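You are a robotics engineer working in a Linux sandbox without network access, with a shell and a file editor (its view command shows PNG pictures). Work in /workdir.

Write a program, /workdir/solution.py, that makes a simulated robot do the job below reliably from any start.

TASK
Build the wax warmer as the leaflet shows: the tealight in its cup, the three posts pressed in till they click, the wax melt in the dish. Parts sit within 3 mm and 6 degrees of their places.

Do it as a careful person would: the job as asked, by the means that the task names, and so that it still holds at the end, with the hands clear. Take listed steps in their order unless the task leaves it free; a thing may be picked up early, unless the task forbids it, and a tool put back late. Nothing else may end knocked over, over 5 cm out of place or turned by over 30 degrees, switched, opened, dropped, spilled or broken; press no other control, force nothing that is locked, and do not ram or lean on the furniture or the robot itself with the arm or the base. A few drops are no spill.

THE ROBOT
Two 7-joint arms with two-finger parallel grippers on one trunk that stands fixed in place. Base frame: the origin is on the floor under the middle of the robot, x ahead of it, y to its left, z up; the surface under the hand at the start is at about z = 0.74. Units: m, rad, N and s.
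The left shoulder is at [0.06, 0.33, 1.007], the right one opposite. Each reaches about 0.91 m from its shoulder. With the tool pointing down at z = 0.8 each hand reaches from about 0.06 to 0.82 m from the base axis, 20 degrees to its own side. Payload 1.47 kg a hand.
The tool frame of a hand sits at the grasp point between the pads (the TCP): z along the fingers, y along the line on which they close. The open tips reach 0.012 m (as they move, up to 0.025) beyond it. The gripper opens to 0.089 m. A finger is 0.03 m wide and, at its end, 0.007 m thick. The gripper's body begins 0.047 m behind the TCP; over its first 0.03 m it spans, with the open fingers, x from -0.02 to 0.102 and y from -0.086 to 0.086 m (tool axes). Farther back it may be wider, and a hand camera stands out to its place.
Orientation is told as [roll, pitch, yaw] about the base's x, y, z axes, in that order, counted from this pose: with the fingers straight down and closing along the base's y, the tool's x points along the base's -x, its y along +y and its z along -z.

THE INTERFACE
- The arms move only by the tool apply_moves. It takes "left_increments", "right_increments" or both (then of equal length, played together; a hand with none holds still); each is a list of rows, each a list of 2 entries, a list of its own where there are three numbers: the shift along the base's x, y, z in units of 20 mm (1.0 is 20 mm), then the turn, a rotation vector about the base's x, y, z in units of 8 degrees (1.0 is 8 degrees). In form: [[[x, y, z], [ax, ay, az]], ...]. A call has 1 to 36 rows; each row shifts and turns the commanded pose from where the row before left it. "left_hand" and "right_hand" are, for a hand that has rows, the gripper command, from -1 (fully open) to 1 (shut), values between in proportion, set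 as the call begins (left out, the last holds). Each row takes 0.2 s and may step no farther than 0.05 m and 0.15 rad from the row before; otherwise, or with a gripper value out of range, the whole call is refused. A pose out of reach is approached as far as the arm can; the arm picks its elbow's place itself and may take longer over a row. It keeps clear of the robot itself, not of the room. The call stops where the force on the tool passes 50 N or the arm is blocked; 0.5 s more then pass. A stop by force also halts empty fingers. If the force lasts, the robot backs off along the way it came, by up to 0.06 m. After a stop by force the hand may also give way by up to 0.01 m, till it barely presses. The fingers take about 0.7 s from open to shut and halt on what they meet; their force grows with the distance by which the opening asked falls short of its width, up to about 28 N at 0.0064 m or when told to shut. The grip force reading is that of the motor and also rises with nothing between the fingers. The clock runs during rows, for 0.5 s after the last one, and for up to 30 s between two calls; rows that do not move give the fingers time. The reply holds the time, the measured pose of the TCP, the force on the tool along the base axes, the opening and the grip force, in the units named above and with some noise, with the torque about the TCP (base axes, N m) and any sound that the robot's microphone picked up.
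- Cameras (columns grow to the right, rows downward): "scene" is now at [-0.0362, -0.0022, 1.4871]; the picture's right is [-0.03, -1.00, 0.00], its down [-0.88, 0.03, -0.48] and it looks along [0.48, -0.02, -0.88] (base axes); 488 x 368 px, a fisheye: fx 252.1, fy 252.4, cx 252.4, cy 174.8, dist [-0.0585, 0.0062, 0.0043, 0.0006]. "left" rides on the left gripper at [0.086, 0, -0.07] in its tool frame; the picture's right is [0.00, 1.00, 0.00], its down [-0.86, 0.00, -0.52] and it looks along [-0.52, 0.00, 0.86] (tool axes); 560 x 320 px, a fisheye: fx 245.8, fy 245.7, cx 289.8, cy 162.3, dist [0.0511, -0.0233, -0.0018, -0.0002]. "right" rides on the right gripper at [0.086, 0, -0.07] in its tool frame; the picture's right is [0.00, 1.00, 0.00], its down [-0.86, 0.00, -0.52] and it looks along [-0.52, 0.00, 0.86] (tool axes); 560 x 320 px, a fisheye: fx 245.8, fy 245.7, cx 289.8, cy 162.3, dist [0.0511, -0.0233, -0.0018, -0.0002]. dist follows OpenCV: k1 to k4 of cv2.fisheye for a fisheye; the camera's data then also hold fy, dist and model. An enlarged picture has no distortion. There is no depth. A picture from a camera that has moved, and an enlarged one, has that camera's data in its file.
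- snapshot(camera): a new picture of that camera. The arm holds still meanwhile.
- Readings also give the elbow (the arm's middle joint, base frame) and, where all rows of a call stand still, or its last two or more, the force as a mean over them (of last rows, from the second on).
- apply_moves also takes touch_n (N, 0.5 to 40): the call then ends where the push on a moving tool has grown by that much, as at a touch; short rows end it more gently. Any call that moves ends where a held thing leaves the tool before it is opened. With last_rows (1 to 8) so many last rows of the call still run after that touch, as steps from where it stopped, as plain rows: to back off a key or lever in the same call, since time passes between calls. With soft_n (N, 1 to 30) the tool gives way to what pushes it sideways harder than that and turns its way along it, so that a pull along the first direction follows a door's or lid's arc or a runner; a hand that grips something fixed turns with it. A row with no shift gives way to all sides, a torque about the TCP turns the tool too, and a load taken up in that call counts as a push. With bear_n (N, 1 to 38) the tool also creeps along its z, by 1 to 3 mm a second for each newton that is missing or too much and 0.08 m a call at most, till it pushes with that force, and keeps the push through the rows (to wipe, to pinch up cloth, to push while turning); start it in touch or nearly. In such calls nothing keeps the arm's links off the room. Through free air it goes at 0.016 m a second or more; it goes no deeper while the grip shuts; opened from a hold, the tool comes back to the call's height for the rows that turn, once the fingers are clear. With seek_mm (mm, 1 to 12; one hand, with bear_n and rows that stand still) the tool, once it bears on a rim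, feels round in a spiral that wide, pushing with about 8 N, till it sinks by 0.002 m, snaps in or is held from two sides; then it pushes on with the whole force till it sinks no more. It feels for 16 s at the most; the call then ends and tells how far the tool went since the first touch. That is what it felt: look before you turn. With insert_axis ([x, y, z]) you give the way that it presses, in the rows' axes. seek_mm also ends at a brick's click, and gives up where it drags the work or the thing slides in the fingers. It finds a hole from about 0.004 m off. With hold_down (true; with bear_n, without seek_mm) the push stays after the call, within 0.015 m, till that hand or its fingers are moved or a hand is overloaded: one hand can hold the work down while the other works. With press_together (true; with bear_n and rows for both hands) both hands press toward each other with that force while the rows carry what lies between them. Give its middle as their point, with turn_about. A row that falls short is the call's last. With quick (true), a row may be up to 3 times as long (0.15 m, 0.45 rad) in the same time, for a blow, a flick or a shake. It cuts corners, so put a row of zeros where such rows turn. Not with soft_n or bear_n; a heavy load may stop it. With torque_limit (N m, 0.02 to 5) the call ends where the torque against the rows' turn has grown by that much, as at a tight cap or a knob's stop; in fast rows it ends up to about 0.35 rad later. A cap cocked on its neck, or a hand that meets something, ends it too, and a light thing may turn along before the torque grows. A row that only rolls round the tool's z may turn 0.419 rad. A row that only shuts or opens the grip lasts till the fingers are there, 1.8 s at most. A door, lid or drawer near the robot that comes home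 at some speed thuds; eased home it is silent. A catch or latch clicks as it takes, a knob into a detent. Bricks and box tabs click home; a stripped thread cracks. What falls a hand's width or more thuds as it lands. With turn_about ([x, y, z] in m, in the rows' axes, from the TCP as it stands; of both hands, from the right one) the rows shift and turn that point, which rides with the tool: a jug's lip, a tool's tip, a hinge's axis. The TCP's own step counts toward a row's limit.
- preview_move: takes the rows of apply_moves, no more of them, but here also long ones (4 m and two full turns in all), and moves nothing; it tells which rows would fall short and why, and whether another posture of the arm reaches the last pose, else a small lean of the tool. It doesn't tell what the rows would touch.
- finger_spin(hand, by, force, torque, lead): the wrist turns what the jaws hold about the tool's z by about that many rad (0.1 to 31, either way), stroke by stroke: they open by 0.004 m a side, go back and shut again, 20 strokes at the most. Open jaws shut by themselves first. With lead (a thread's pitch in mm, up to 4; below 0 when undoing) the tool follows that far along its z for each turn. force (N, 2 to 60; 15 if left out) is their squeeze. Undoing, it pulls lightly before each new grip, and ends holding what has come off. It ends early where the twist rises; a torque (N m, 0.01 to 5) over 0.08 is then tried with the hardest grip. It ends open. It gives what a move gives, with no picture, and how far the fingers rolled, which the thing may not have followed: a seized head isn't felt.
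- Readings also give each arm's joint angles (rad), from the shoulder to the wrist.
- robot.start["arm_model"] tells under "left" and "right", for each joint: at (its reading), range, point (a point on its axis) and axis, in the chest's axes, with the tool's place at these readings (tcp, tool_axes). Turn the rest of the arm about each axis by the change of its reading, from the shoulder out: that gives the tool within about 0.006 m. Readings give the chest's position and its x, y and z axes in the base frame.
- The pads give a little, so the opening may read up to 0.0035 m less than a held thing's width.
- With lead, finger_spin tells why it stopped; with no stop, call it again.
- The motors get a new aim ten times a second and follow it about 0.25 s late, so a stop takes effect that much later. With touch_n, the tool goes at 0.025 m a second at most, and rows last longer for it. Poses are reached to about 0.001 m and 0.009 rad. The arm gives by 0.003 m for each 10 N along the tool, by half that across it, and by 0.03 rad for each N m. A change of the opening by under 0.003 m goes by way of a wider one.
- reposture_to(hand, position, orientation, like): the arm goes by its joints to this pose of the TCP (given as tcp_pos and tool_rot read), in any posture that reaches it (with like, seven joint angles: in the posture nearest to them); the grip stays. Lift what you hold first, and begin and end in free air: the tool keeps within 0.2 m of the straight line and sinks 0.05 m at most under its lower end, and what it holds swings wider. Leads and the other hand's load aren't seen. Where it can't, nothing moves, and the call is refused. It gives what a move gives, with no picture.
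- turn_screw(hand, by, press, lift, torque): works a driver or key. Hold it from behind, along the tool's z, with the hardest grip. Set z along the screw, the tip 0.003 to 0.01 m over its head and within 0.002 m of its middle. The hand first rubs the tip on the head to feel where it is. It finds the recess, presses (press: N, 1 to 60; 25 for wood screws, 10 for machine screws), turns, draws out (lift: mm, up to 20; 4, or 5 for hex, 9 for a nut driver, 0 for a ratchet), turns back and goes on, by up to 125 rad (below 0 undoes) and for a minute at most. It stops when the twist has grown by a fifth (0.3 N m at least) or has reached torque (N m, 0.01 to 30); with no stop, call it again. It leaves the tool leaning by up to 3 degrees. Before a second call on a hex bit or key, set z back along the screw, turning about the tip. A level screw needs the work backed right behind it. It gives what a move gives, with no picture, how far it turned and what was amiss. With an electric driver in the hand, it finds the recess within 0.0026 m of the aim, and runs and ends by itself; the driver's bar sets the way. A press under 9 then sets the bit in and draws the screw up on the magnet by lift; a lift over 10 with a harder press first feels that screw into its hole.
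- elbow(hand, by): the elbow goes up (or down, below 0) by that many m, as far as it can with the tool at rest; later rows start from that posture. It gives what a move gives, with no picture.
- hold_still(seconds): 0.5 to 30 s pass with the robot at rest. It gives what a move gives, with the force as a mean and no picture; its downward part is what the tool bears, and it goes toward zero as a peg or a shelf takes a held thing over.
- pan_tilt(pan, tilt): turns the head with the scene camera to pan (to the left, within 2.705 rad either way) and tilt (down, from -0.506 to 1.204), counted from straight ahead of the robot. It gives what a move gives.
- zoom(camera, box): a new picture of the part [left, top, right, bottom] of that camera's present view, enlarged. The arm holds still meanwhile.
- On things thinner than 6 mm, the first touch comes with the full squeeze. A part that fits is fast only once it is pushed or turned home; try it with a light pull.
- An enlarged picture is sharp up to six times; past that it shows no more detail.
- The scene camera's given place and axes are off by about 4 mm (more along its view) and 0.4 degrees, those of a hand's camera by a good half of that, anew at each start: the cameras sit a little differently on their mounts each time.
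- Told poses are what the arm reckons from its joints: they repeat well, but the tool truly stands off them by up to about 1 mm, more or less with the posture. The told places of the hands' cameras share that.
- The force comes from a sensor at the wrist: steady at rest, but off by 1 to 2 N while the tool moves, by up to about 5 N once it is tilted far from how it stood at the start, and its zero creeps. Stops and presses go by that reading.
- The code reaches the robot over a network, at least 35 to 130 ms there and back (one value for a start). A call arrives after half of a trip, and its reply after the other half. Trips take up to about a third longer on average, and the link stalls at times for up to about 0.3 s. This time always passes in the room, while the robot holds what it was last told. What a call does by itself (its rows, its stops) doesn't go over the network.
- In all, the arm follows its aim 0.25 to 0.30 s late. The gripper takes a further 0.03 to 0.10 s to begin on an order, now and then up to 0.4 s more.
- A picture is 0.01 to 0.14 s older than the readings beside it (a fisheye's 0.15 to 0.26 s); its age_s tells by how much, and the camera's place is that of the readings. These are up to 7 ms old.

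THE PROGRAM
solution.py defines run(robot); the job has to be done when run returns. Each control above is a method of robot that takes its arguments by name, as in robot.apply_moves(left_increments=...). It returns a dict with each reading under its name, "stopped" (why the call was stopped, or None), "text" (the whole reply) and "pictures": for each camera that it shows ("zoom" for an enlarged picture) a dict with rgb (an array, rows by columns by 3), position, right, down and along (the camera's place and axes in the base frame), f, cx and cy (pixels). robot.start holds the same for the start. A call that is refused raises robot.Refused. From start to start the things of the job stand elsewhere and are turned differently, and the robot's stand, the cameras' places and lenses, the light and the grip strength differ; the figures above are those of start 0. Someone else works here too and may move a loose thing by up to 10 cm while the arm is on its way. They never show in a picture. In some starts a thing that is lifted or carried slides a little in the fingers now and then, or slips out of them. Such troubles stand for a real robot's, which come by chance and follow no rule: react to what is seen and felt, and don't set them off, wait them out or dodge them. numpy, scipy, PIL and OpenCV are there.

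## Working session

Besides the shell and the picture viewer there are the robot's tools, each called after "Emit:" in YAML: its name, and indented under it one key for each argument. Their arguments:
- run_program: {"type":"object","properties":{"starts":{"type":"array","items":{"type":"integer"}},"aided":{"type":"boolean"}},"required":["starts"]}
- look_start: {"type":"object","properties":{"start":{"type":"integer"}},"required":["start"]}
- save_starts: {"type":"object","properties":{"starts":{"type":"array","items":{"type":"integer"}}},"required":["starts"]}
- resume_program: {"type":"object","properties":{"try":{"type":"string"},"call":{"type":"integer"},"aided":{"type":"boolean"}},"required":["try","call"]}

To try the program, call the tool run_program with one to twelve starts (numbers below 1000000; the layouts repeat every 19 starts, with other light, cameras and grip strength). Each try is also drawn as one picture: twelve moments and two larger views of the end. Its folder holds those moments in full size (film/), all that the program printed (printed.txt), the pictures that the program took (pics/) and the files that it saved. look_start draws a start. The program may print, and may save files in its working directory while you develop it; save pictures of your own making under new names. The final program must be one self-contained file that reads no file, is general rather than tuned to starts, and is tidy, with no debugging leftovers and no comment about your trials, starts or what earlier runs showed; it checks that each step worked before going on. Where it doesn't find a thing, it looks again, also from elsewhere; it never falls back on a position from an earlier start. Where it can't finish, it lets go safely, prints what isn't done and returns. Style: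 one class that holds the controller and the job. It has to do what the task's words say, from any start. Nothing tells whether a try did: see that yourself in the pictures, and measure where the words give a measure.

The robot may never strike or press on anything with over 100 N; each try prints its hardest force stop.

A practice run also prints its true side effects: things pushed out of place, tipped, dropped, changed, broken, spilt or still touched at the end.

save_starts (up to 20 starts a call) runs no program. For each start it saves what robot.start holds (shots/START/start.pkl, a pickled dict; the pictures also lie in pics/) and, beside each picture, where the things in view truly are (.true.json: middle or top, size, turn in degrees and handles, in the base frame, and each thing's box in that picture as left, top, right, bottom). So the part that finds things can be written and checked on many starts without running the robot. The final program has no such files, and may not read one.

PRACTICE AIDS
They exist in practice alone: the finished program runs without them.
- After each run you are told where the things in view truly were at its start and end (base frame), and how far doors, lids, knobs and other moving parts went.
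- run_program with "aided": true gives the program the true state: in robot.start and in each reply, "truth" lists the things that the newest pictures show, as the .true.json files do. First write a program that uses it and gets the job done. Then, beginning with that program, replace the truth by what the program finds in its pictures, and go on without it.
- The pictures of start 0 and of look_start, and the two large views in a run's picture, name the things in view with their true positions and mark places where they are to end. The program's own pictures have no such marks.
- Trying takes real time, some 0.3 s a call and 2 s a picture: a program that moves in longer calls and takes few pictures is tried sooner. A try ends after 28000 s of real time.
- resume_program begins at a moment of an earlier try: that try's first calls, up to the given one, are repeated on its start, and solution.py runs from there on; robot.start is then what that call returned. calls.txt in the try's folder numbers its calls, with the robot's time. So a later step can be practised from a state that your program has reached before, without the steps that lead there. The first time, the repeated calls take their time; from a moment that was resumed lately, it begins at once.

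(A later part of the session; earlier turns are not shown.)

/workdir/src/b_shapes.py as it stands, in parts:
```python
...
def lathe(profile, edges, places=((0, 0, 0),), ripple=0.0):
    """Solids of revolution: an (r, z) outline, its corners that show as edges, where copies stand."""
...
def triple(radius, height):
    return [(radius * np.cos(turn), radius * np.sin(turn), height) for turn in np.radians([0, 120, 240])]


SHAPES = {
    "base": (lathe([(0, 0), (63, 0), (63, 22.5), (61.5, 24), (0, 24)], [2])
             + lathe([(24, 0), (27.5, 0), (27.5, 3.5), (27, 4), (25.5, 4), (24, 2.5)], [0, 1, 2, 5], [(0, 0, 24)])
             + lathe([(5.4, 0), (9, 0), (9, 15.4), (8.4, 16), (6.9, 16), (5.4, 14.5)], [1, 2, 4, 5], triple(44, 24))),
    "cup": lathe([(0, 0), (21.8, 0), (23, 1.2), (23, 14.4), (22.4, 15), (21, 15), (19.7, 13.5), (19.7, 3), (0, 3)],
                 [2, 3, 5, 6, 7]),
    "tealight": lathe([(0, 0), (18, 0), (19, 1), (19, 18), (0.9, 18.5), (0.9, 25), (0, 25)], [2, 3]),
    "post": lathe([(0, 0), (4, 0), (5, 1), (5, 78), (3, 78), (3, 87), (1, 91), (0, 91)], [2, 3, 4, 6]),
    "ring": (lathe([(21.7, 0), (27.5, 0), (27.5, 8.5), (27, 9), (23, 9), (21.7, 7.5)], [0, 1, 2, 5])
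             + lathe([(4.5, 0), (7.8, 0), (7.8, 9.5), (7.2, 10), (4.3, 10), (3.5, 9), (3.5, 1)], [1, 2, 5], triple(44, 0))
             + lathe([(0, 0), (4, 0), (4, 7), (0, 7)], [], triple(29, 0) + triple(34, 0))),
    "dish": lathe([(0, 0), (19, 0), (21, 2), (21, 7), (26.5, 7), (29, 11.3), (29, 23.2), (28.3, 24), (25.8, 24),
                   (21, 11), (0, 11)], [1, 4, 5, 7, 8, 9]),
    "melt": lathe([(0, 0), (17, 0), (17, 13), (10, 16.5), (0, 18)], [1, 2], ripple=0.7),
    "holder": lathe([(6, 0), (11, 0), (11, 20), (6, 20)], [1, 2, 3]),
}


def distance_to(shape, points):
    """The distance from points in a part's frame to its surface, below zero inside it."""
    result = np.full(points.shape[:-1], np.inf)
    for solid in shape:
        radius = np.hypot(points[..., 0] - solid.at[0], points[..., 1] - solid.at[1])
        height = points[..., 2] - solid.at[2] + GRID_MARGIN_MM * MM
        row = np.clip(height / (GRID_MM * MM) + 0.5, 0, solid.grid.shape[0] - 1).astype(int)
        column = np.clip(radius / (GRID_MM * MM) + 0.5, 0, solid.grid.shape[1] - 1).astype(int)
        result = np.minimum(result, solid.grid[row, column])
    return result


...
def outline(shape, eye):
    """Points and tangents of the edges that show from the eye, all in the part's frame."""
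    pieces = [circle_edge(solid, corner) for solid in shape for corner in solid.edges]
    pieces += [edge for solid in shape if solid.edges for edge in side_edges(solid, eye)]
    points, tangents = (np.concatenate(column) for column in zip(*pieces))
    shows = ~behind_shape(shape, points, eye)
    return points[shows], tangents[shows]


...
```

View /workdir/pics/m.png

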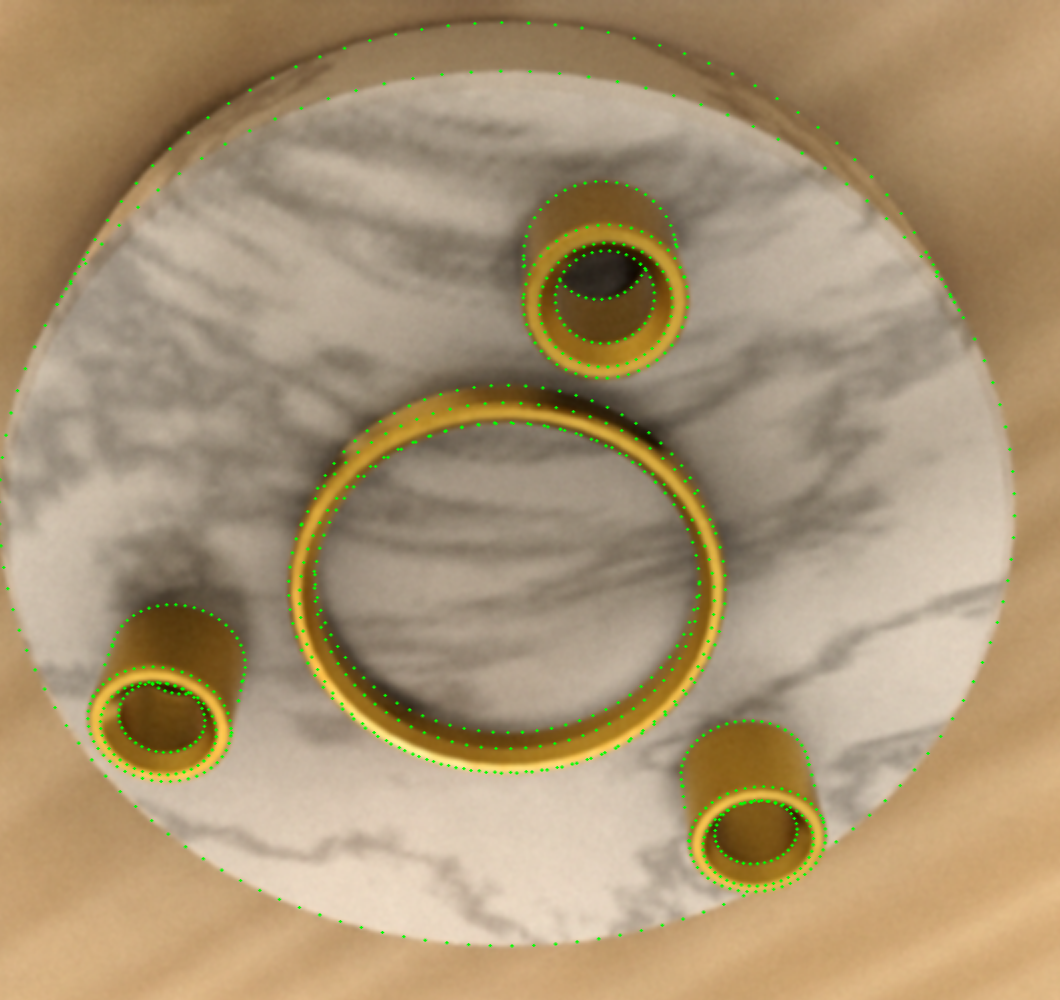

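```bash
cd /workdir; sed -i "s/^    print('home'.*$//" solution.py; python - <<'E'
s=open('src/b_shapes.py').read()
a=s.index('SHAPES = {'); b=s.index('def distance_to')
s=s[:a]+'''SHAPES = {
    "base": (lathe([(0, 0), (61, 0), (63, 3.7), (63, 24.6), (61.5, 26), (0, 26)], [3])
             + lathe([(23.9, 0), (26.6, 0), (26.7, 4.6), (25.3, 5), (23.7, 3.6)], [0, 1, 2, 4], [(0, 0, 26)])
             + lathe([(5.35, 0), (8.55, 0), (8.65, 13.6), (7, 14.2), (5.3, 12.2)], [0, 1, 2, 4], triple(44, 26))),
    "cup": lathe([(0, 0), (21.8, 0), (23, 1.2), (23, 14.4), (22.4, 15), (21.1, 15), (19.65, 13.5), (19.65, 3), (0, 3)],
                 [2, 3, 5, 6]),
    "tealight": lathe([(0, 0), (18, 0), (19, 1), (19, 18), (0.9, 18.5), (0.9, 25), (0, 25)], [2, 3]),
    "post": lathe([(0, 0), (4, 0), (5, 1), (5, 78), (3, 78), (3, 85.5), (1.2, 91), (0, 91)], [2, 3, 4, 6]),
    "ring": (lathe([(22.2, 0), (27.4, 0), (27.4, 9.4), (23.2, 10), (22.1, 8.8)], [0, 1, 2, 4])
             + lathe([(4.5, 0), (7.7, 0.4), (7.7, 9.4), (4.3, 10), (3.55, 9.2), (3.55, 1)], [1, 2, 4], triple(44, 0))
             + lathe([(0, 0), (4.5, 0), (4.5, 7), (0, 7)], [], triple(32, 0))),
    "dish": lathe([(0, 0), (19, 0), (21.2, 2), (21.2, 7), (26.5, 7), (29, 11), (29, 23.2), (28.4, 24), (26, 24),
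                   (21, 11), (0, 11)], [1, 4, 5, 7, 8, 9]),
    "melt": lathe([(0, 0), (16, 0), (17, 1), (17, 13), (10, 16.5), (0, 18)], [2, 3], ripple=0.7),
    "holder": lathe([(6, 0), (12, 0), (12, 19.2), (11.2, 20), (7.1, 20), (6, 19)], [2, 4]),
}


'''+s[b:]
s=s.replace('''    pieces = [circle_edge''','''    if isinstance(shape, tuple):
        return shape
    pieces = [circle_edge''')
open('src/b_shapes.py','w').write(s)
E
```

```text
(no output)
```

Emit:
run_program:
  starts: [0,1,2,3,4,6,7,9,10,11,12,13]
  aided: true

```text
start 0: the program ran to its end; ended at 9 s after 16 calls; force stops 0; side effects: none; picture: runs/010_start0/film.png
truly, at the start (base frame, m): warmer base middle [0.655, -0.103, 0.76], turned -94.0 degrees; amber candle cup middle [0.505, -0.095, 0.747], turned -131.0 degrees; white tealight middle [0.765, -0.175, 0.752], turned -157.0 degrees; three-armed ring middle [0.471, 0.113, 0.745], turned -80.0 degrees; melt dish middle [0.728, -0.25, 0.761], turned 161.0 degrees; flower wax melt middle [0.533, -0.288, 0.749], turned -140.0 degrees; brass post middle [0.737, 0.165, 0.794], turned 90.0 degrees; brass post middle [0.737, 0.105, 0.794], turned 90.0 degrees; brass post middle [0.737, 0.045, 0.794], turned 90.0 degrees; post board middle [0.675, 0.105, 0.754], turned -90.0 degrees; dish board middle [0.675, -0.335, 0.744], turned -90.0 degrees
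truly, at the end (base frame, m): warmer base middle [0.655, -0.103, 0.76], turned -94.0 degrees; amber candle cup middle [0.505, -0.095, 0.747], turned -131.0 degrees; white tealight middle [0.765, -0.175, 0.752], turned -157.0 degrees; three-armed ring middle [0.471, 0.113, 0.745], turned -80.0 degrees; melt dish middle [0.728, -0.25, 0.761], turned 161.0 degrees; flower wax melt middle [0.533, -0.288, 0.749], turned -140.0 degrees; brass post middle [0.737, 0.165, 0.794], turned 90.0 degrees; brass post middle [0.737, 0.105, 0.794], turned 90.0 degrees; brass post middle [0.737, 0.045, 0.794], turned 90.0 degrees; teal t-shirt middle [0.673, 0.434, 0.79], its own corners (two of the hem, then the upper outer ends) [[0.772, 0.391, 0.746], [0.74, 0.41, 0.745], [0.77, 0.474, 0.775], [0.77, 0.459, 0.748]], the middle of its top edge [0.615, 0.456, 0.822], 12% lying open; washing basket middle [0.67, 0.44, 0.782], turned -90.0 degrees; dish board middle [0.675, -0.335, 0.744], turned -90.0 degrees

start 1: the program ran to its end; ended at 9 s after 16 calls; force stops 0; side effects: none; picture: runs/010_start1/film.png
truly, at the start (base frame, m): warmer base middle [0.563, -0.018, 0.76], turned 57.0 degrees; amber candle cup middle [0.597, -0.157, 0.756], turned -135.0 degrees; white tealight middle [0.72, -0.347, 0.757], turned 46.0 degrees; three-armed ring middle [0.574, 0.192, 0.754], turned -61.0 degrees; melt dish middle [0.422, -0.228, 0.752], turned -124.0 degrees; flower wax melt middle [0.577, -0.324, 0.758], turned -24.0 degrees; brass post middle [0.687, 0.265, 0.794], turned 90.0 degrees; brass post middle [0.687, 0.205, 0.794], turned 90.0 degrees; brass post middle [0.687, 0.145, 0.794], turned 90.0 degrees; post board middle [0.625, 0.205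, 0.754], turned -90.0 degrees; dish board middle [0.625, -0.235, 0.744], turned -90.0 degrees
truly, at the end (base frame, m): warmer base middle [0.563, -0.018, 0.76], turned 57.0 degrees; amber candle cup middle [0.597, -0.157, 0.756], turned -135.0 degrees; white tealight middle [0.72, -0.347, 0.757], turned 46.0 degrees; three-armed ring middle [0.574, 0.192, 0.754], turned -61.0 degrees; melt dish middle [0.422, -0.228, 0.752], turned -124.0 degrees; flower wax melt middle [0.577, -0.324, 0.758], turned -24.0 degrees; brass post middle [0.687, 0.265, 0.794], turned 90.0 degrees; brass post middle [0.687, 0.205, 0.794], turned 90.0 degrees; brass post middle [0.687, 0.145, 0.794], turned 90.0 degrees; teal t-shirt middle [0.623, 0.534, 0.79], its own corners (two of the hem, then the upper outer ends) [[0.722, 0.491, 0.746], [0.69, 0.51, 0.745], [0.72, 0.574, 0.775], [0.72, 0.559, 0.748]], the middle of its top edge [0.564, 0.556, 0.822], 12% lying open; washing basket middle [0.62, 0.54, 0.782], turned -90.0 degrees; folded teal t-shirt middle [0.679, -0.579, 0.769], turned -89.0 degrees; dish board middle [0.625, -0.235, 0.744], turned -90.0 degrees; folded teal t-shirt middle [0.696, -0.574, 0.749], turned -91.0 degrees; post board middle [0.625, 0.205, 0.754], turned -90.0 degrees

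start 2: the program ran to its end; ended at 9 s after 16 calls; force stops 0; side effects: none; picture: runs/010_start2/film.png
truly, at the start (base frame, m): warmer base middle [0.662, 0.005, 0.76], turned 89.0 degrees; amber candle cup middle [0.616, -0.121, 0.756], turned -177.0 degrees; white tealight middle [0.675, -0.265, 0.761], turned -147.0 degrees; three-armed ring middle [0.507, 0.049, 0.745], turned 94.0 degrees; melt dish middle [0.893, -0.201, 0.752], turned 34.0 degrees; flower wax melt middle [0.502, -0.273, 0.755], turned -65.0 degrees; brass post middle [0.687, 0.315, 0.794], turned 90.0 degrees; brass post middle [0.687, 0.255, 0.794], turned 90.0 degrees; brass post middle [0.687, 0.195, 0.794], turned 90.0 degrees; post board middle [0.625, 0.255, 0.754], turned -90.0 degrees; dish board middle [0.599, -0.207, 0.744], turned -75.0 degrees; wax warmer leaflet middle [0.857, 0.15, 0.873], turned -89.0 degrees; teal t-shirt middle [0.623, 0.584, 0.79], its own corners (two of the hem, then the upper outer ends) [[0.722, 0.541, 0.746], [0.69, 0.56, 0.745], [0.72, 0.624, 0.775], [0.72, 0.609, 0.748]], the middle of its top edge [0.564, 0.606, 0.822], 12% lying open
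truly, at the end (base frame, m): warmer base middle [0.662, 0.005, 0.76], turned 89.0 degrees; amber candle cup middle [0.616, -0.121, 0.756], turned -177.0 degrees; white tealight middle [0.675, -0.265, 0.761], turned -147.0 degrees; three-armed ring middle [0.507, 0.049, 0.745], turned 94.0 degrees; melt dish middle [0.893, -0.201, 0.752], turned 34.0 degrees; flower wax melt middle [0.502, -0.273, 0.755], turned -65.0 degrees; brass post middle [0.687, 0.315, 0.794], turned 90.0 degrees; brass post middle [0.687, 0.255, 0.794], turned 90.0 degrees; brass post middle [0.687, 0.195, 0.794], turned 90.0 degrees; teal t-shirt middle [0.623, 0.584, 0.79], its own corners (two of the hem, then the upper outer ends) [[0.722, 0.541, 0.746], [0.69, 0.56, 0.745], [0.72, 0.624, 0.775], [0.72, 0.609, 0.748]], the middle of its top edge [0.564, 0.606, 0.822], 12% lying open; folded teal t-shirt middle [0.679, -0.529, 0.769], turned -89.0 degrees; washing basket middle [0.62, 0.59, 0.782], turned -90.0 degrees; folded teal t-shirt middle [0.696, -0.524, 0.749], turned -91.0 degrees; post board middle [0.625, 0.255, 0.754], turned -90.0 degrees; dish board middle [0.599, -0.207, 0.744], turned -75.0 degrees

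start 3: the program ran to its end; ended at 9 s after 16 calls; force stops 0; side effects: none; picture: runs/010_start3/film.png
truly, at the start (base frame, m): warmer base middle [0.621, 0.005, 0.76], turned -98.0 degrees; amber candle cup middle [0.464, -0.068, 0.747], turned -118.0 degrees; white tealight middle [0.603, -0.116, 0.752], turned -108.0 degrees; three-armed ring middle [0.517, 0.185, 0.752], turned 32.0 degrees; melt dish middle [0.704, -0.319, 0.761], turned -57.0 degrees; flower wax melt middle [0.684, -0.233, 0.758], turned -168.0 degrees; brass post middle [0.687, 0.265, 0.794], turned 90.0 degrees; brass post middle [0.687, 0.205, 0.794], turned 90.0 degrees; brass post middle [0.687, 0.145, 0.794], turned 90.0 degrees; dish board middle [0.64, -0.246, 0.744], turned -92.0 degrees; teal t-shirt middle [0.623, 0.534, 0.79], its own corners (two of the hem, then the upper outer ends) [[0.722, 0.491, 0.746], [0.69, 0.51, 0.745], [0.72, 0.574, 0.775], [0.72, 0.559, 0.748]], the middle of its top edge [0.564, 0.556, 0.822], 12% lying open; washing basket middle [0.62, 0.54, 0.782], turned -90.0 degrees
truly, at the end (base frame, m): warmer base middle [0.621, 0.005, 0.76], turned -98.0 degrees; amber candle cup middle [0.464, -0.068, 0.747], turned -118.0 degrees; white tealight middle [0.603, -0.116, 0.752], turned -108.0 degrees; three-armed ring middle [0.517, 0.185, 0.752], turned 32.0 degrees; melt dish middle [0.704, -0.319, 0.761], turned -57.0 degrees; flower wax melt middle [0.684, -0.233, 0.758], turned -168.0 degrees; brass post middle [0.687, 0.265, 0.794], turned 90.0 degrees; brass post middle [0.687, 0.205, 0.794], turned 90.0 degrees; brass post middle [0.687, 0.145, 0.794], turned 90.0 degrees; teal t-shirt middle [0.623, 0.534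, 0.79], its own corners (two of the hem, then the upper outer ends) [[0.722, 0.491, 0.746], [0.69, 0.51, 0.745], [0.72, 0.574, 0.775], [0.72, 0.559, 0.748]], the middle of its top edge [0.564, 0.556, 0.822], 12% lying open; washing basket middle [0.62, 0.54, 0.782], turned -90.0 degrees; folded teal t-shirt middle [0.679, -0.579, 0.769], turned -89.0 degrees; dish board middle [0.64, -0.246, 0.744], turned -92.0 degrees; folded teal t-shirt middle [0.696, -0.574, 0.749], turned -91.0 degrees; post board middle [0.625, 0.205, 0.754], turned -90.0 degrees

start 4: the program ran to its end; ended at 9 s after 16 calls; force stops 0; side effects: none; picture: runs/010_start4/film.png
truly, at the start (base frame, m): warmer base middle [0.742, -0.137, 0.76], turned 1.0 degrees; amber candle cup middle [0.559, -0.314, 0.753], turned -81.0 degrees; white tealight middle [0.527, -0.15, 0.752], turned 159.0 degrees; three-armed ring middle [0.591, 0.017, 0.754], turned -17.0 degrees; melt dish middle [0.568, -0.45, 0.753], turned -105.0 degrees; flower wax melt middle [0.683, -0.457, 0.749], turned 67.0 degrees; brass post middle [0.737, 0.165, 0.794], turned 90.0 degrees; brass post middle [0.737, 0.105, 0.794], turned 90.0 degrees; brass post middle [0.737, 0.045, 0.794], turned 90.0 degrees; dish board middle [0.675, -0.335, 0.744], turned -90.0 degrees; teal t-shirt middle [0.673, 0.434, 0.79], its own corners (two of the hem, then the upper outer ends) [[0.772, 0.391, 0.746], [0.74, 0.41, 0.745], [0.77, 0.474, 0.775], [0.77, 0.459, 0.748]], the middle of its top edge [0.615, 0.456, 0.822], 12% lying open; washing basket middle [0.67, 0.44, 0.782], turned -90.0 degrees
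truly, at the end (base frame, m): warmer base middle [0.742, -0.137, 0.76], turned 1.0 degrees; amber candle cup middle [0.559, -0.314, 0.753], turned -81.0 degrees; white tealight middle [0.527, -0.15, 0.752], turned 159.0 degrees; three-armed ring middle [0.591, 0.017, 0.754], turned -17.0 degrees; melt dish middle [0.568, -0.45, 0.753], turned -105.0 degrees; flower wax melt middle [0.683, -0.457, 0.749], turned 67.0 degrees; brass post middle [0.737, 0.165, 0.794], turned 90.0 degrees; brass post middle [0.737, 0.105, 0.794], turned 90.0 degrees; brass post middle [0.737, 0.045, 0.794], turned 90.0 degrees; teal t-shirt middle [0.673, 0.434, 0.79], its own corners (two of the hem, then the upper outer ends) [[0.772, 0.391, 0.746], [0.74, 0.41, 0.745], [0.77, 0.474, 0.775], [0.77, 0.459, 0.748]], the middle of its top edge [0.615, 0.456, 0.822], 12% lying open; washing basket middle [0.67, 0.44, 0.782], turned -90.0 degrees; dish board middle [0.675, -0.335, 0.744], turned -90.0 degrees

start 6: the program ran to its end; ended at 9 s after 16 calls; force stops 0; side effects: none; picture: runs/010_start6/film.png
truly, at the start (base frame, m): warmer base middle [0.582, -0.036, 0.76], turned 106.0 degrees; amber candle cup middle [0.711, -0.236, 0.756], turned 138.0 degrees; white tealight middle [0.642, -0.397, 0.757], turned 90.0 degrees; three-armed ring middle [0.614, 0.192, 0.754], turned 174.0 degrees; melt dish middle [0.557, -0.181, 0.758], turned 135.0 degrees; flower wax melt middle [0.418, -0.191, 0.749], turned 78.0 degrees; brass post middle [0.687, 0.215, 0.794], turned 90.0 degrees; brass post middle [0.687, 0.155, 0.794], turned 90.0 degrees; brass post middle [0.687, 0.095, 0.794], turned 90.0 degrees; post board middle [0.625, 0.155, 0.754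], turned -90.0 degrees; dish board middle [0.625, -0.285, 0.744], turned -90.0 degrees; teal t-shirt middle [0.623, 0.484, 0.79], its own corners (two of the hem, then the upper outer ends) [[0.722, 0.441, 0.746], [0.69, 0.46, 0.745], [0.72, 0.524, 0.775], [0.72, 0.509, 0.748]], the middle of its top edge [0.565, 0.506, 0.822], 12% lying open
truly, at the end (base frame, m): warmer base middle [0.582, -0.036, 0.76], turned 106.0 degrees; amber candle cup middle [0.711, -0.236, 0.756], turned 138.0 degrees; white tealight middle [0.642, -0.397, 0.757], turned 90.0 degrees; three-armed ring middle [0.614, 0.192, 0.754], turned 174.0 degrees; melt dish middle [0.557, -0.181, 0.758], turned 135.0 degrees; flower wax melt middle [0.418, -0.191, 0.749], turned 78.0 degrees; brass post middle [0.687, 0.215, 0.794], turned 90.0 degrees; brass post middle [0.687, 0.155, 0.794], turned 90.0 degrees; brass post middle [0.687, 0.095, 0.794], turned 90.0 degrees; teal t-shirt middle [0.623, 0.484, 0.79], its own corners (two of the hem, then the upper outer ends) [[0.722, 0.441, 0.746], [0.69, 0.46, 0.745], [0.72, 0.524, 0.775], [0.72, 0.509, 0.748]], the middle of its top edge [0.565, 0.506, 0.822], 12% lying open; washing basket middle [0.62, 0.49, 0.782], turned -90.0 degrees; dish board middle [0.625, -0.285, 0.744], turned -90.0 degrees; folded teal t-shirt middle [0.679, -0.629, 0.769], turned -89.0 degrees; folded teal t-shirt middle [0.696, -0.624, 0.749], turned -91.0 degrees; post board middle [0.625, 0.155, 0.754], turned -90.0 degrees

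start 7: the program ran to its end; ended at 10 s after 16 calls; force stops 0; side effects: none; picture: runs/010_start7/film.png
truly, at the start (base frame, m): warmer base middle [0.572, 0.077, 0.76], turned -97.0 degrees; amber candle cup middle [0.557, -0.094, 0.756], turned -76.0 degrees; white tealight middle [0.528, -0.224, 0.761], turned 46.0 degrees; three-armed ring middle [0.385, 0.19, 0.745], turned 77.0 degrees; melt dish middle [0.396, -0.051, 0.752], turned 149.0 degrees; flower wax melt middle [0.439, -0.132, 0.749], turned 44.0 degrees; brass post middle [0.637, 0.365, 0.794], turned 90.0 degrees; brass post middle [0.637, 0.305, 0.794], turned 90.0 degrees; brass post middle [0.637, 0.245, 0.794], turned 90.0 degrees; teal t-shirt middle [0.573, 0.634, 0.79], its own corners (two of the hem, then the upper outer ends) [[0.673, 0.591, 0.746], [0.64, 0.609, 0.745], [0.67, 0.674, 0.775], [0.67, 0.659, 0.748]], the middle of its top edge [0.515, 0.656, 0.822], 12% lying open; washing basket middle [0.57, 0.64, 0.782], turned -90.0 degrees; dish board middle [0.575, -0.135, 0.744], turned -90.0 degrees
truly, at the end (base frame, m): warmer base middle [0.572, 0.077, 0.76], turned -97.0 degrees; amber candle cup middle [0.557, -0.094, 0.756], turned -76.0 degrees; white tealight middle [0.528, -0.224, 0.761], turned 46.0 degrees; three-armed ring middle [0.385, 0.19, 0.745], turned 77.0 degrees; melt dish middle [0.396, -0.051, 0.752], turned 149.0 degrees; flower wax melt middle [0.439, -0.132, 0.749], turned 44.0 degrees; brass post middle [0.637, 0.365, 0.794], turned 90.0 degrees; brass post middle [0.637, 0.305, 0.794], turned 90.0 degrees; brass post middle [0.637, 0.245, 0.794], turned 90.0 degrees; folded teal t-shirt middle [0.629, -0.479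, 0.769], turned -89.0 degrees; folded teal t-shirt middle [0.646, -0.474, 0.749], turned -91.0 degrees; post board middle [0.575, 0.305, 0.754], turned -90.0 degrees; teal t-shirt middle [0.573, 0.634, 0.79], its own corners (two of the hem, then the upper outer ends) [[0.673, 0.591, 0.746], [0.64, 0.609, 0.745], [0.67, 0.674, 0.775], [0.67, 0.659, 0.748]], the middle of its top edge [0.515, 0.656, 0.822], 12% lying open; washing basket middle [0.57, 0.64, 0.782], turned -90.0 degrees; dish board middle [0.575, -0.135, 0.744], turned -90.0 degrees

start 9: the program ran to its end; ended at 9 s after 16 calls; force stops 0; side effects: none; picture: runs/010_start9/film.png
truly, at the start (base frame, m): warmer base middle [0.656, -0.048, 0.76], turned -106.0 degrees; amber candle cup middle [0.732, -0.296, 0.756], turned -178.0 degrees; white tealight middle [0.739, -0.378, 0.759], turned -54.0 degrees; three-armed ring middle [0.508, 0.102, 0.75], turned -108.0 degrees; melt dish middle [0.527, -0.161, 0.752], turned -107.0 degrees; flower wax melt middle [0.468, -0.372, 0.749], turned 40.0 degrees; brass post middle [0.687, 0.215, 0.794], turned 90.0 degrees; brass post middle [0.687, 0.155, 0.794], turned 90.0 degrees; brass post middle [0.687, 0.095, 0.794], turned 90.0 degrees; post board middle [0.625, 0.155, 0.754], turned -90.0 degrees; teal t-shirt middle [0.623, 0.484, 0.79], its own corners (two of the hem, then the upper outer ends) [[0.722, 0.441, 0.746], [0.69, 0.46, 0.745], [0.72, 0.524, 0.775], [0.72, 0.509, 0.748]], the middle of its top edge [0.565, 0.506, 0.822], 12% lying open; washing basket middle [0.62, 0.49, 0.782], turned -90.0 degrees
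truly, at the end (base frame, m): warmer base middle [0.656, -0.048, 0.76], turned -106.0 degrees; amber candle cup middle [0.732, -0.296, 0.756], turned -178.0 degrees; white tealight middle [0.739, -0.378, 0.759], turned -54.0 degrees; three-armed ring middle [0.508, 0.102, 0.75], turned -108.0 degrees; melt dish middle [0.527, -0.161, 0.752], turned -107.0 degrees; flower wax melt middle [0.468, -0.372, 0.749], turned 40.0 degrees; brass post middle [0.687, 0.215, 0.794], turned 90.0 degrees; brass post middle [0.687, 0.155, 0.794], turned 90.0 degrees; brass post middle [0.687, 0.095, 0.794], turned 90.0 degrees; teal t-shirt middle [0.623, 0.484, 0.79], its own corners (two of the hem, then the upper outer ends) [[0.722, 0.441, 0.746], [0.69, 0.46, 0.745], [0.72, 0.524, 0.775], [0.72, 0.509, 0.748]], the middle of its top edge [0.565, 0.506, 0.822], 12% lying open; washing basket middle [0.62, 0.49, 0.782], turned -90.0 degrees; dish board middle [0.628, -0.29, 0.744], turned -89.0 degrees; folded teal t-shirt middle [0.679, -0.629, 0.769], turned -89.0 degrees; folded teal t-shirt middle [0.696, -0.624, 0.749], turned -91.0 degrees; post board middle [0.625, 0.155, 0.754], turned -90.0 degrees

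start 10: the program ran to its end; ended at 10 s after 16 calls; force stops 0; side effects: none; picture: runs/010_start10/film.png
truly, at the start (base frame, m): warmer base middle [0.702, -0.071, 0.76], turned -17.0 degrees; amber candle cup middle [0.523, -0.046, 0.747], turned -129.0 degrees; white tealight middle [0.629, -0.302, 0.761], turned 71.0 degrees; three-armed ring middle [0.593, 0.167, 0.754], turned 178.0 degrees; melt dish middle [0.761, -0.362, 0.761], turned -80.0 degrees; flower wax melt middle [0.673, -0.417, 0.749], turned -88.0 degrees; brass post middle [0.737, 0.215, 0.794], turned 90.0 degrees; brass post middle [0.737, 0.155, 0.794], turned 90.0 degrees; brass post middle [0.737, 0.095, 0.794], turned 90.0 degrees; teal t-shirt middle [0.673, 0.484, 0.79], its own corners (two of the hem, then the upper outer ends) [[0.772, 0.441, 0.746], [0.74, 0.46, 0.745], [0.77, 0.524, 0.775], [0.77, 0.509, 0.748]], the middle of its top edge [0.615, 0.506, 0.822], 12% lying open; washing basket middle [0.67, 0.49, 0.782], turned -90.0 degrees; dish board middle [0.675, -0.285, 0.744], turned -90.0 degrees
truly, at the end (base frame, m): warmer base middle [0.702, -0.071, 0.76], turned -17.0 degrees; amber candle cup middle [0.523, -0.046, 0.747], turned -129.0 degrees; white tealight middle [0.629, -0.302, 0.761], turned 71.0 degrees; three-armed ring middle [0.593, 0.167, 0.754], turned 178.0 degrees; melt dish middle [0.761, -0.362, 0.761], turned -80.0 degrees; flower wax melt middle [0.673, -0.417, 0.749], turned -88.0 degrees; brass post middle [0.737, 0.215, 0.794], turned 90.0 degrees; brass post middle [0.737, 0.155, 0.794], turned 90.0 degrees; brass post middle [0.737, 0.095, 0.794], turned 90.0 degrees; teal t-shirt middle [0.673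, 0.484, 0.79], its own corners (two of the hem, then the upper outer ends) [[0.772, 0.441, 0.746], [0.74, 0.46, 0.745], [0.77, 0.524, 0.775], [0.77, 0.509, 0.748]], the middle of its top edge [0.615, 0.506, 0.822], 12% lying open; washing basket middle [0.67, 0.49, 0.782], turned -90.0 degrees; dish board middle [0.675, -0.285, 0.744], turned -90.0 degrees; folded teal t-shirt middle [0.729, -0.629, 0.769], turned -89.0 degrees

start 11: the program ran to its end; ended at 10 s after 16 calls; force stops 0; side effects: none; picture: runs/010_start11/film.png
truly, at the start (base frame, m): warmer base middle [0.615, -0.03, 0.76], turned -85.0 degrees; amber candle cup middle [0.729, -0.114, 0.747], turned 13.0 degrees; white tealight middle [0.641, -0.169, 0.761], turned -31.0 degrees; three-armed ring middle [0.485, -0.057, 0.745], turned -94.0 degrees; melt dish middle [0.667, -0.242, 0.761], turned 10.0 degrees; flower wax melt middle [0.591, -0.367, 0.749], turned -20.0 degrees; brass post middle [0.687, 0.265, 0.794], turned 90.0 degrees; brass post middle [0.687, 0.205, 0.794], turned 90.0 degrees; brass post middle [0.687, 0.145, 0.794], turned 90.0 degrees; teal t-shirt middle [0.623, 0.534, 0.79], its own corners (two of the hem, then the upper outer ends) [[0.722, 0.491, 0.746], [0.69, 0.51, 0.745], [0.72, 0.574, 0.775], [0.72, 0.559, 0.748]], the middle of its top edge [0.564, 0.556, 0.822], 12% lying open; washing basket middle [0.62, 0.54, 0.782], turned -90.0 degrees; dish board middle [0.625, -0.235, 0.744], turned -90.0 degrees
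truly, at the end (base frame, m): warmer base middle [0.615, -0.03, 0.76], turned -85.0 degrees; amber candle cup middle [0.729, -0.114, 0.747], turned 13.0 degrees; white tealight middle [0.641, -0.169, 0.761], turned -31.0 degrees; three-armed ring middle [0.485, -0.057, 0.745], turned -94.0 degrees; melt dish middle [0.667, -0.242, 0.761], turned 10.0 degrees; flower wax melt middle [0.591, -0.367, 0.749], turned -20.0 degrees; brass post middle [0.687, 0.265, 0.794], turned 90.0 degrees; brass post middle [0.687, 0.205, 0.794], turned 90.0 degrees; brass post middle [0.687, 0.145, 0.794], turned 90.0 degrees; teal t-shirt middle [0.623, 0.534, 0.79], its own corners (two of the hem, then the upper outer ends) [[0.722, 0.491, 0.746], [0.69, 0.51, 0.745], [0.72, 0.574, 0.775], [0.72, 0.559, 0.748]], the middle of its top edge [0.564, 0.556, 0.822], 12% lying open; washing basket middle [0.62, 0.54, 0.782], turned -90.0 degrees; folded teal t-shirt middle [0.679, -0.579, 0.769], turned -89.0 degrees; dish board middle [0.625, -0.235, 0.744], turned -90.0 degrees; folded teal t-shirt middle [0.696, -0.574, 0.749], turned -91.0 degrees; post board middle [0.625, 0.205, 0.754], turned -90.0 degrees

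start 12: the program ran to its end; ended at 10 s after 16 calls; force stops 0; side effects: none; picture: runs/010_start12/film.png
truly, at the start (base frame, m): warmer base middle [0.581, -0.082, 0.76], turned -88.0 degrees; amber candle cup middle [0.55, -0.236, 0.755], turned -34.0 degrees; white tealight middle [0.63, -0.461, 0.752], turned 118.0 degrees; three-armed ring middle [0.404, -0.071, 0.745], turned 31.0 degrees; melt dish middle [0.504, -0.321, 0.761], turned -6.0 degrees; flower wax melt middle [0.388, -0.216, 0.749], turned -96.0 degrees; brass post middle [0.637, 0.165, 0.794], turned 90.0 degrees; brass post middle [0.637, 0.105, 0.794], turned 90.0 degrees; brass post middle [0.637, 0.045, 0.794], turned 90.0 degrees; teal t-shirt middle [0.573, 0.434, 0.79], its own corners (two of the hem, then the upper outer ends) [[0.672, 0.391, 0.746], [0.64, 0.41, 0.745], [0.67, 0.474, 0.775], [0.67, 0.459, 0.748]], the middle of its top edge [0.515, 0.456, 0.822], 12% lying open; dish board middle [0.575, -0.335, 0.744], turned -90.0 degrees; washing basket middle [0.57, 0.44, 0.782], turned -90.0 degrees
truly, at the end (base frame, m): warmer base middle [0.581, -0.082, 0.76], turned -88.0 degrees; amber candle cup middle [0.55, -0.236, 0.755], turned -34.0 degrees; white tealight middle [0.63, -0.461, 0.752], turned 118.0 degrees; three-armed ring middle [0.404, -0.071, 0.745], turned 31.0 degrees; melt dish middle [0.504, -0.321, 0.761], turned -6.0 degrees; flower wax melt middle [0.388, -0.216, 0.749], turned -96.0 degrees; brass post middle [0.637, 0.165, 0.794], turned 90.0 degrees; brass post middle [0.637, 0.105, 0.794], turned 90.0 degrees; brass post middle [0.637, 0.045, 0.794], turned 90.0 degrees; teal t-shirt middle [0.573, 0.434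, 0.79], its own corners (two of the hem, then the upper outer ends) [[0.672, 0.391, 0.746], [0.64, 0.41, 0.745], [0.67, 0.474, 0.775], [0.67, 0.459, 0.748]], the middle of its top edge [0.515, 0.456, 0.822], 12% lying open; washing basket middle [0.57, 0.44, 0.782], turned -90.0 degrees; dish board middle [0.575, -0.335, 0.744], turned -90.0 degrees; folded teal t-shirt middle [0.629, -0.679, 0.769], turned -89.0 degrees; folded teal t-shirt middle [0.646, -0.674, 0.749], turned -91.0 degrees

start 13: the program ran to its end; ended at 9 s after 16 calls; force stops 0; side effects: none; picture: runs/010_start13/film.png
truly, at the start (base frame, m): warmer base middle [0.587, 0.001, 0.76], turned 172.0 degrees; amber candle cup middle [0.368, -0.327, 0.747], turned 73.0 degrees; white tealight middle [0.536, -0.246, 0.761], turned 56.0 degrees; three-armed ring middle [0.382, 0.122, 0.745], turned -31.0 degrees; melt dish middle [0.615, -0.142, 0.761], turned 22.0 degrees; flower wax melt middle [0.461, -0.205, 0.754], turned 58.0 degrees; brass post middle [0.637, 0.265, 0.794], turned 90.0 degrees; brass post middle [0.637, 0.205, 0.794], turned 90.0 degrees; brass post middle [0.637, 0.145, 0.794], turned 90.0 degrees; post board middle [0.575, 0.205, 0.754], turned -90.0 degrees; dish board middle [0.575, -0.235, 0.744], turned -90.0 degrees; teal t-shirt middle [0.573, 0.534, 0.79], its own corners (two of the hem, then the upper outer ends) [[0.672, 0.491, 0.746], [0.64, 0.51, 0.745], [0.67, 0.574, 0.775], [0.67, 0.559, 0.748]], the middle of its top edge [0.514, 0.556, 0.822], 12% lying open; washing basket middle [0.57, 0.54, 0.782], turned -90.0 degrees
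truly, at the end (base frame, m): warmer base middle [0.587, 0.001, 0.76], turned 172.0 degrees; amber candle cup middle [0.368, -0.327, 0.747], turned 73.0 degrees; white tealight middle [0.536, -0.246, 0.761], turned 56.0 degrees; three-armed ring middle [0.382, 0.122, 0.745], turned -31.0 degrees; melt dish middle [0.615, -0.142, 0.761], turned 22.0 degrees; flower wax melt middle [0.461, -0.205, 0.754], turned 58.0 degrees; brass post middle [0.637, 0.265, 0.794], turned 90.0 degrees; brass post middle [0.637, 0.205, 0.794], turned 90.0 degrees; brass post middle [0.637, 0.145, 0.794], turned 90.0 degrees; teal t-shirt middle [0.573, 0.534, 0.79], its own corners (two of the hem, then the upper outer ends) [[0.672, 0.491, 0.746], [0.64, 0.51, 0.745], [0.67, 0.574, 0.775], [0.67, 0.559, 0.748]], the middle of its top edge [0.514, 0.556, 0.822], 12% lying open; washing basket middle [0.57, 0.54, 0.782], turned -90.0 degrees; folded teal t-shirt middle [0.629, -0.579, 0.769], turned -89.0 degrees; folded teal t-shirt middle [0.646, -0.574, 0.749], turned -91.0 degrees; dish board middle [0.575, -0.235, 0.744], turned -90.0 degrees; post board middle [0.575, 0.205, 0.754], turned -90.0 degrees
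```

Emit:
run_program:
  starts: [15,16,18]
  aided: true

```text
start 15: the program ran to its end; ended at 11 s after 16 calls; force stops 0; side effects: none; picture: runs/011_start15/film.png
truly, at the start (base frame, m): warmer base middle [0.598, 0.042, 0.76], turned -103.0 degrees; amber candle cup middle [0.478, -0.204, 0.756], turned -9.0 degrees; white tealight middle [0.474, 0.005, 0.752], turned 172.0 degrees; three-armed ring middle [0.513, 0.339, 0.754], turned -89.0 degrees; melt dish middle [0.666, -0.237, 0.761], turned -103.0 degrees; flower wax melt middle [0.559, -0.185, 0.758], turned -122.0 degrees; brass post middle [0.637, 0.315, 0.794], turned 90.0 degrees; brass post middle [0.637, 0.255, 0.794], turned 90.0 degrees; brass post middle [0.637, 0.195, 0.794], turned 90.0 degrees; dish board middle [0.575, -0.185, 0.744], turned -90.0 degrees; post board middle [0.575, 0.255, 0.754], turned -90.0 degrees; wax warmer leaflet middle [0.814, 0.076, 0.873], turned -94.0 degrees
truly, at the end (base frame, m): warmer base middle [0.598, 0.042, 0.76], turned -103.0 degrees; amber candle cup middle [0.478, -0.204, 0.756], turned -9.0 degrees; white tealight middle [0.474, 0.005, 0.752], turned 172.0 degrees; three-armed ring middle [0.513, 0.339, 0.754], turned -89.0 degrees; melt dish middle [0.666, -0.237, 0.761], turned -103.0 degrees; flower wax melt middle [0.559, -0.185, 0.758], turned -122.0 degrees; brass post middle [0.637, 0.315, 0.794], turned 90.0 degrees; brass post middle [0.637, 0.255, 0.794], turned 90.0 degrees; brass post middle [0.637, 0.195, 0.794], turned 90.0 degrees; teal t-shirt middle [0.573, 0.584, 0.79], its own corners (two of the hem, then the upper outer ends) [[0.672, 0.541, 0.746], [0.64, 0.56, 0.745], [0.67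, 0.624, 0.775], [0.67, 0.609, 0.748]], the middle of its top edge [0.514, 0.606, 0.822], 12% lying open; folded teal t-shirt middle [0.629, -0.529, 0.769], turned -89.0 degrees; washing basket middle [0.57, 0.59, 0.782], turned -90.0 degrees; folded teal t-shirt middle [0.646, -0.524, 0.749], turned -91.0 degrees; post board middle [0.575, 0.255, 0.754], turned -90.0 degrees; dish board middle [0.575, -0.185, 0.744], turned -90.0 degrees

start 16: the program ran to its end; ended at 9 s after 16 calls; force stops 0; side effects: none; picture: runs/011_start16/film.png
truly, at the start (base frame, m): warmer base middle [0.702, -0.132, 0.76], turned -69.0 degrees; amber candle cup middle [0.755, -0.286, 0.756], turned 69.0 degrees; white tealight middle [0.55, -0.069, 0.752], turned 131.0 degrees; three-armed ring middle [0.562, 0.132, 0.752], turned -162.0 degrees; melt dish middle [0.665, -0.4, 0.761], turned 115.0 degrees; flower wax melt middle [0.553, -0.168, 0.749], turned 141.0 degrees; brass post middle [0.737, 0.165, 0.794], turned 90.0 degrees; brass post middle [0.737, 0.105, 0.794], turned 90.0 degrees; brass post middle [0.737, 0.045, 0.794], turned 90.0 degrees; post board middle [0.675, 0.105, 0.754], turned -90.0 degrees; teal t-shirt middle [0.673, 0.434, 0.79], its own corners (two of the hem, then the upper outer ends) [[0.772, 0.391, 0.746], [0.74, 0.41, 0.745], [0.77, 0.474, 0.775], [0.77, 0.459, 0.748]], the middle of its top edge [0.615, 0.456, 0.822], 12% lying open
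truly, at the end (base frame, m): warmer base middle [0.702, -0.132, 0.76], turned -69.0 degrees; amber candle cup middle [0.755, -0.286, 0.756], turned 69.0 degrees; white tealight middle [0.55, -0.069, 0.752], turned 131.0 degrees; three-armed ring middle [0.562, 0.132, 0.752], turned -162.0 degrees; melt dish middle [0.665, -0.4, 0.761], turned 115.0 degrees; flower wax melt middle [0.553, -0.168, 0.749], turned 141.0 degrees; brass post middle [0.737, 0.165, 0.794], turned 90.0 degrees; brass post middle [0.737, 0.105, 0.794], turned 90.0 degrees; brass post middle [0.737, 0.045, 0.794], turned 90.0 degrees; teal t-shirt middle [0.673, 0.434, 0.79], its own corners (two of the hem, then the upper outer ends) [[0.772, 0.391, 0.746], [0.74, 0.41, 0.745], [0.77, 0.474, 0.775], [0.77, 0.459, 0.748]], the middle of its top edge [0.615, 0.456, 0.822], 12% lying open; washing basket middle [0.67, 0.44, 0.782], turned -90.0 degrees; dish board middle [0.684, -0.357, 0.744], turned -93.0 degrees

start 18: the program ran to its end; ended at 9 s after 16 calls; force stops 0; side effects: none; picture: runs/011_start18/film.png
truly, at the start (base frame, m): warmer base middle [0.714, -0.028, 0.76], turned 100.0 degrees; amber candle cup middle [0.566, -0.202, 0.755], turned -105.0 degrees; white tealight middle [0.728, -0.333, 0.761], turned 53.0 degrees; three-armed ring middle [0.565, 0.016, 0.745], turned 121.0 degrees; melt dish middle [0.526, -0.337, 0.752], turned -75.0 degrees; flower wax melt middle [0.679, -0.188, 0.758], turned -170.0 degrees; brass post middle [0.737, 0.265, 0.794], turned 90.0 degrees; brass post middle [0.737, 0.205, 0.794], turned 90.0 degrees; brass post middle [0.737, 0.145, 0.794], turned 90.0 degrees; dish board middle [0.667, -0.257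, 0.744], turned -96.0 degrees; teal t-shirt middle [0.673, 0.534, 0.79], its own corners (two of the hem, then the upper outer ends) [[0.772, 0.491, 0.746], [0.74, 0.51, 0.745], [0.77, 0.574, 0.775], [0.77, 0.559, 0.748]], the middle of its top edge [0.614, 0.556, 0.822], 12% lying open; washing basket middle [0.67, 0.54, 0.782], turned -90.0 degrees
truly, at the end (base frame, m): warmer base middle [0.714, -0.028, 0.76], turned 100.0 degrees; amber candle cup middle [0.566, -0.202, 0.755], turned -105.0 degrees; white tealight middle [0.728, -0.333, 0.761], turned 53.0 degrees; three-armed ring middle [0.565, 0.016, 0.745], turned 121.0 degrees; melt dish middle [0.526, -0.337, 0.752], turned -75.0 degrees; flower wax melt middle [0.679, -0.188, 0.758], turned -170.0 degrees; brass post middle [0.737, 0.265, 0.794], turned 90.0 degrees; brass post middle [0.737, 0.205, 0.794], turned 90.0 degrees; brass post middle [0.737, 0.145, 0.794], turned 90.0 degrees; teal t-shirt middle [0.673, 0.534, 0.79], its own corners (two of the hem, then the upper outer ends) [[0.772, 0.491, 0.746], [0.74, 0.51, 0.745], [0.77, 0.574, 0.775], [0.77, 0.559, 0.748]], the middle of its top edge [0.614, 0.556, 0.822], 12% lying open; washing basket middle [0.67, 0.54, 0.782], turned -90.0 degrees; dish board middle [0.667, -0.257, 0.744], turned -96.0 degrees; folded teal t-shirt middle [0.729, -0.579, 0.769], turned -89.0 degrees; folded teal t-shirt middle [0.746, -0.574, 0.749], turned -91.0 degrees; post board middle [0.675, 0.205, 0.754], turned -90.0 degrees
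```

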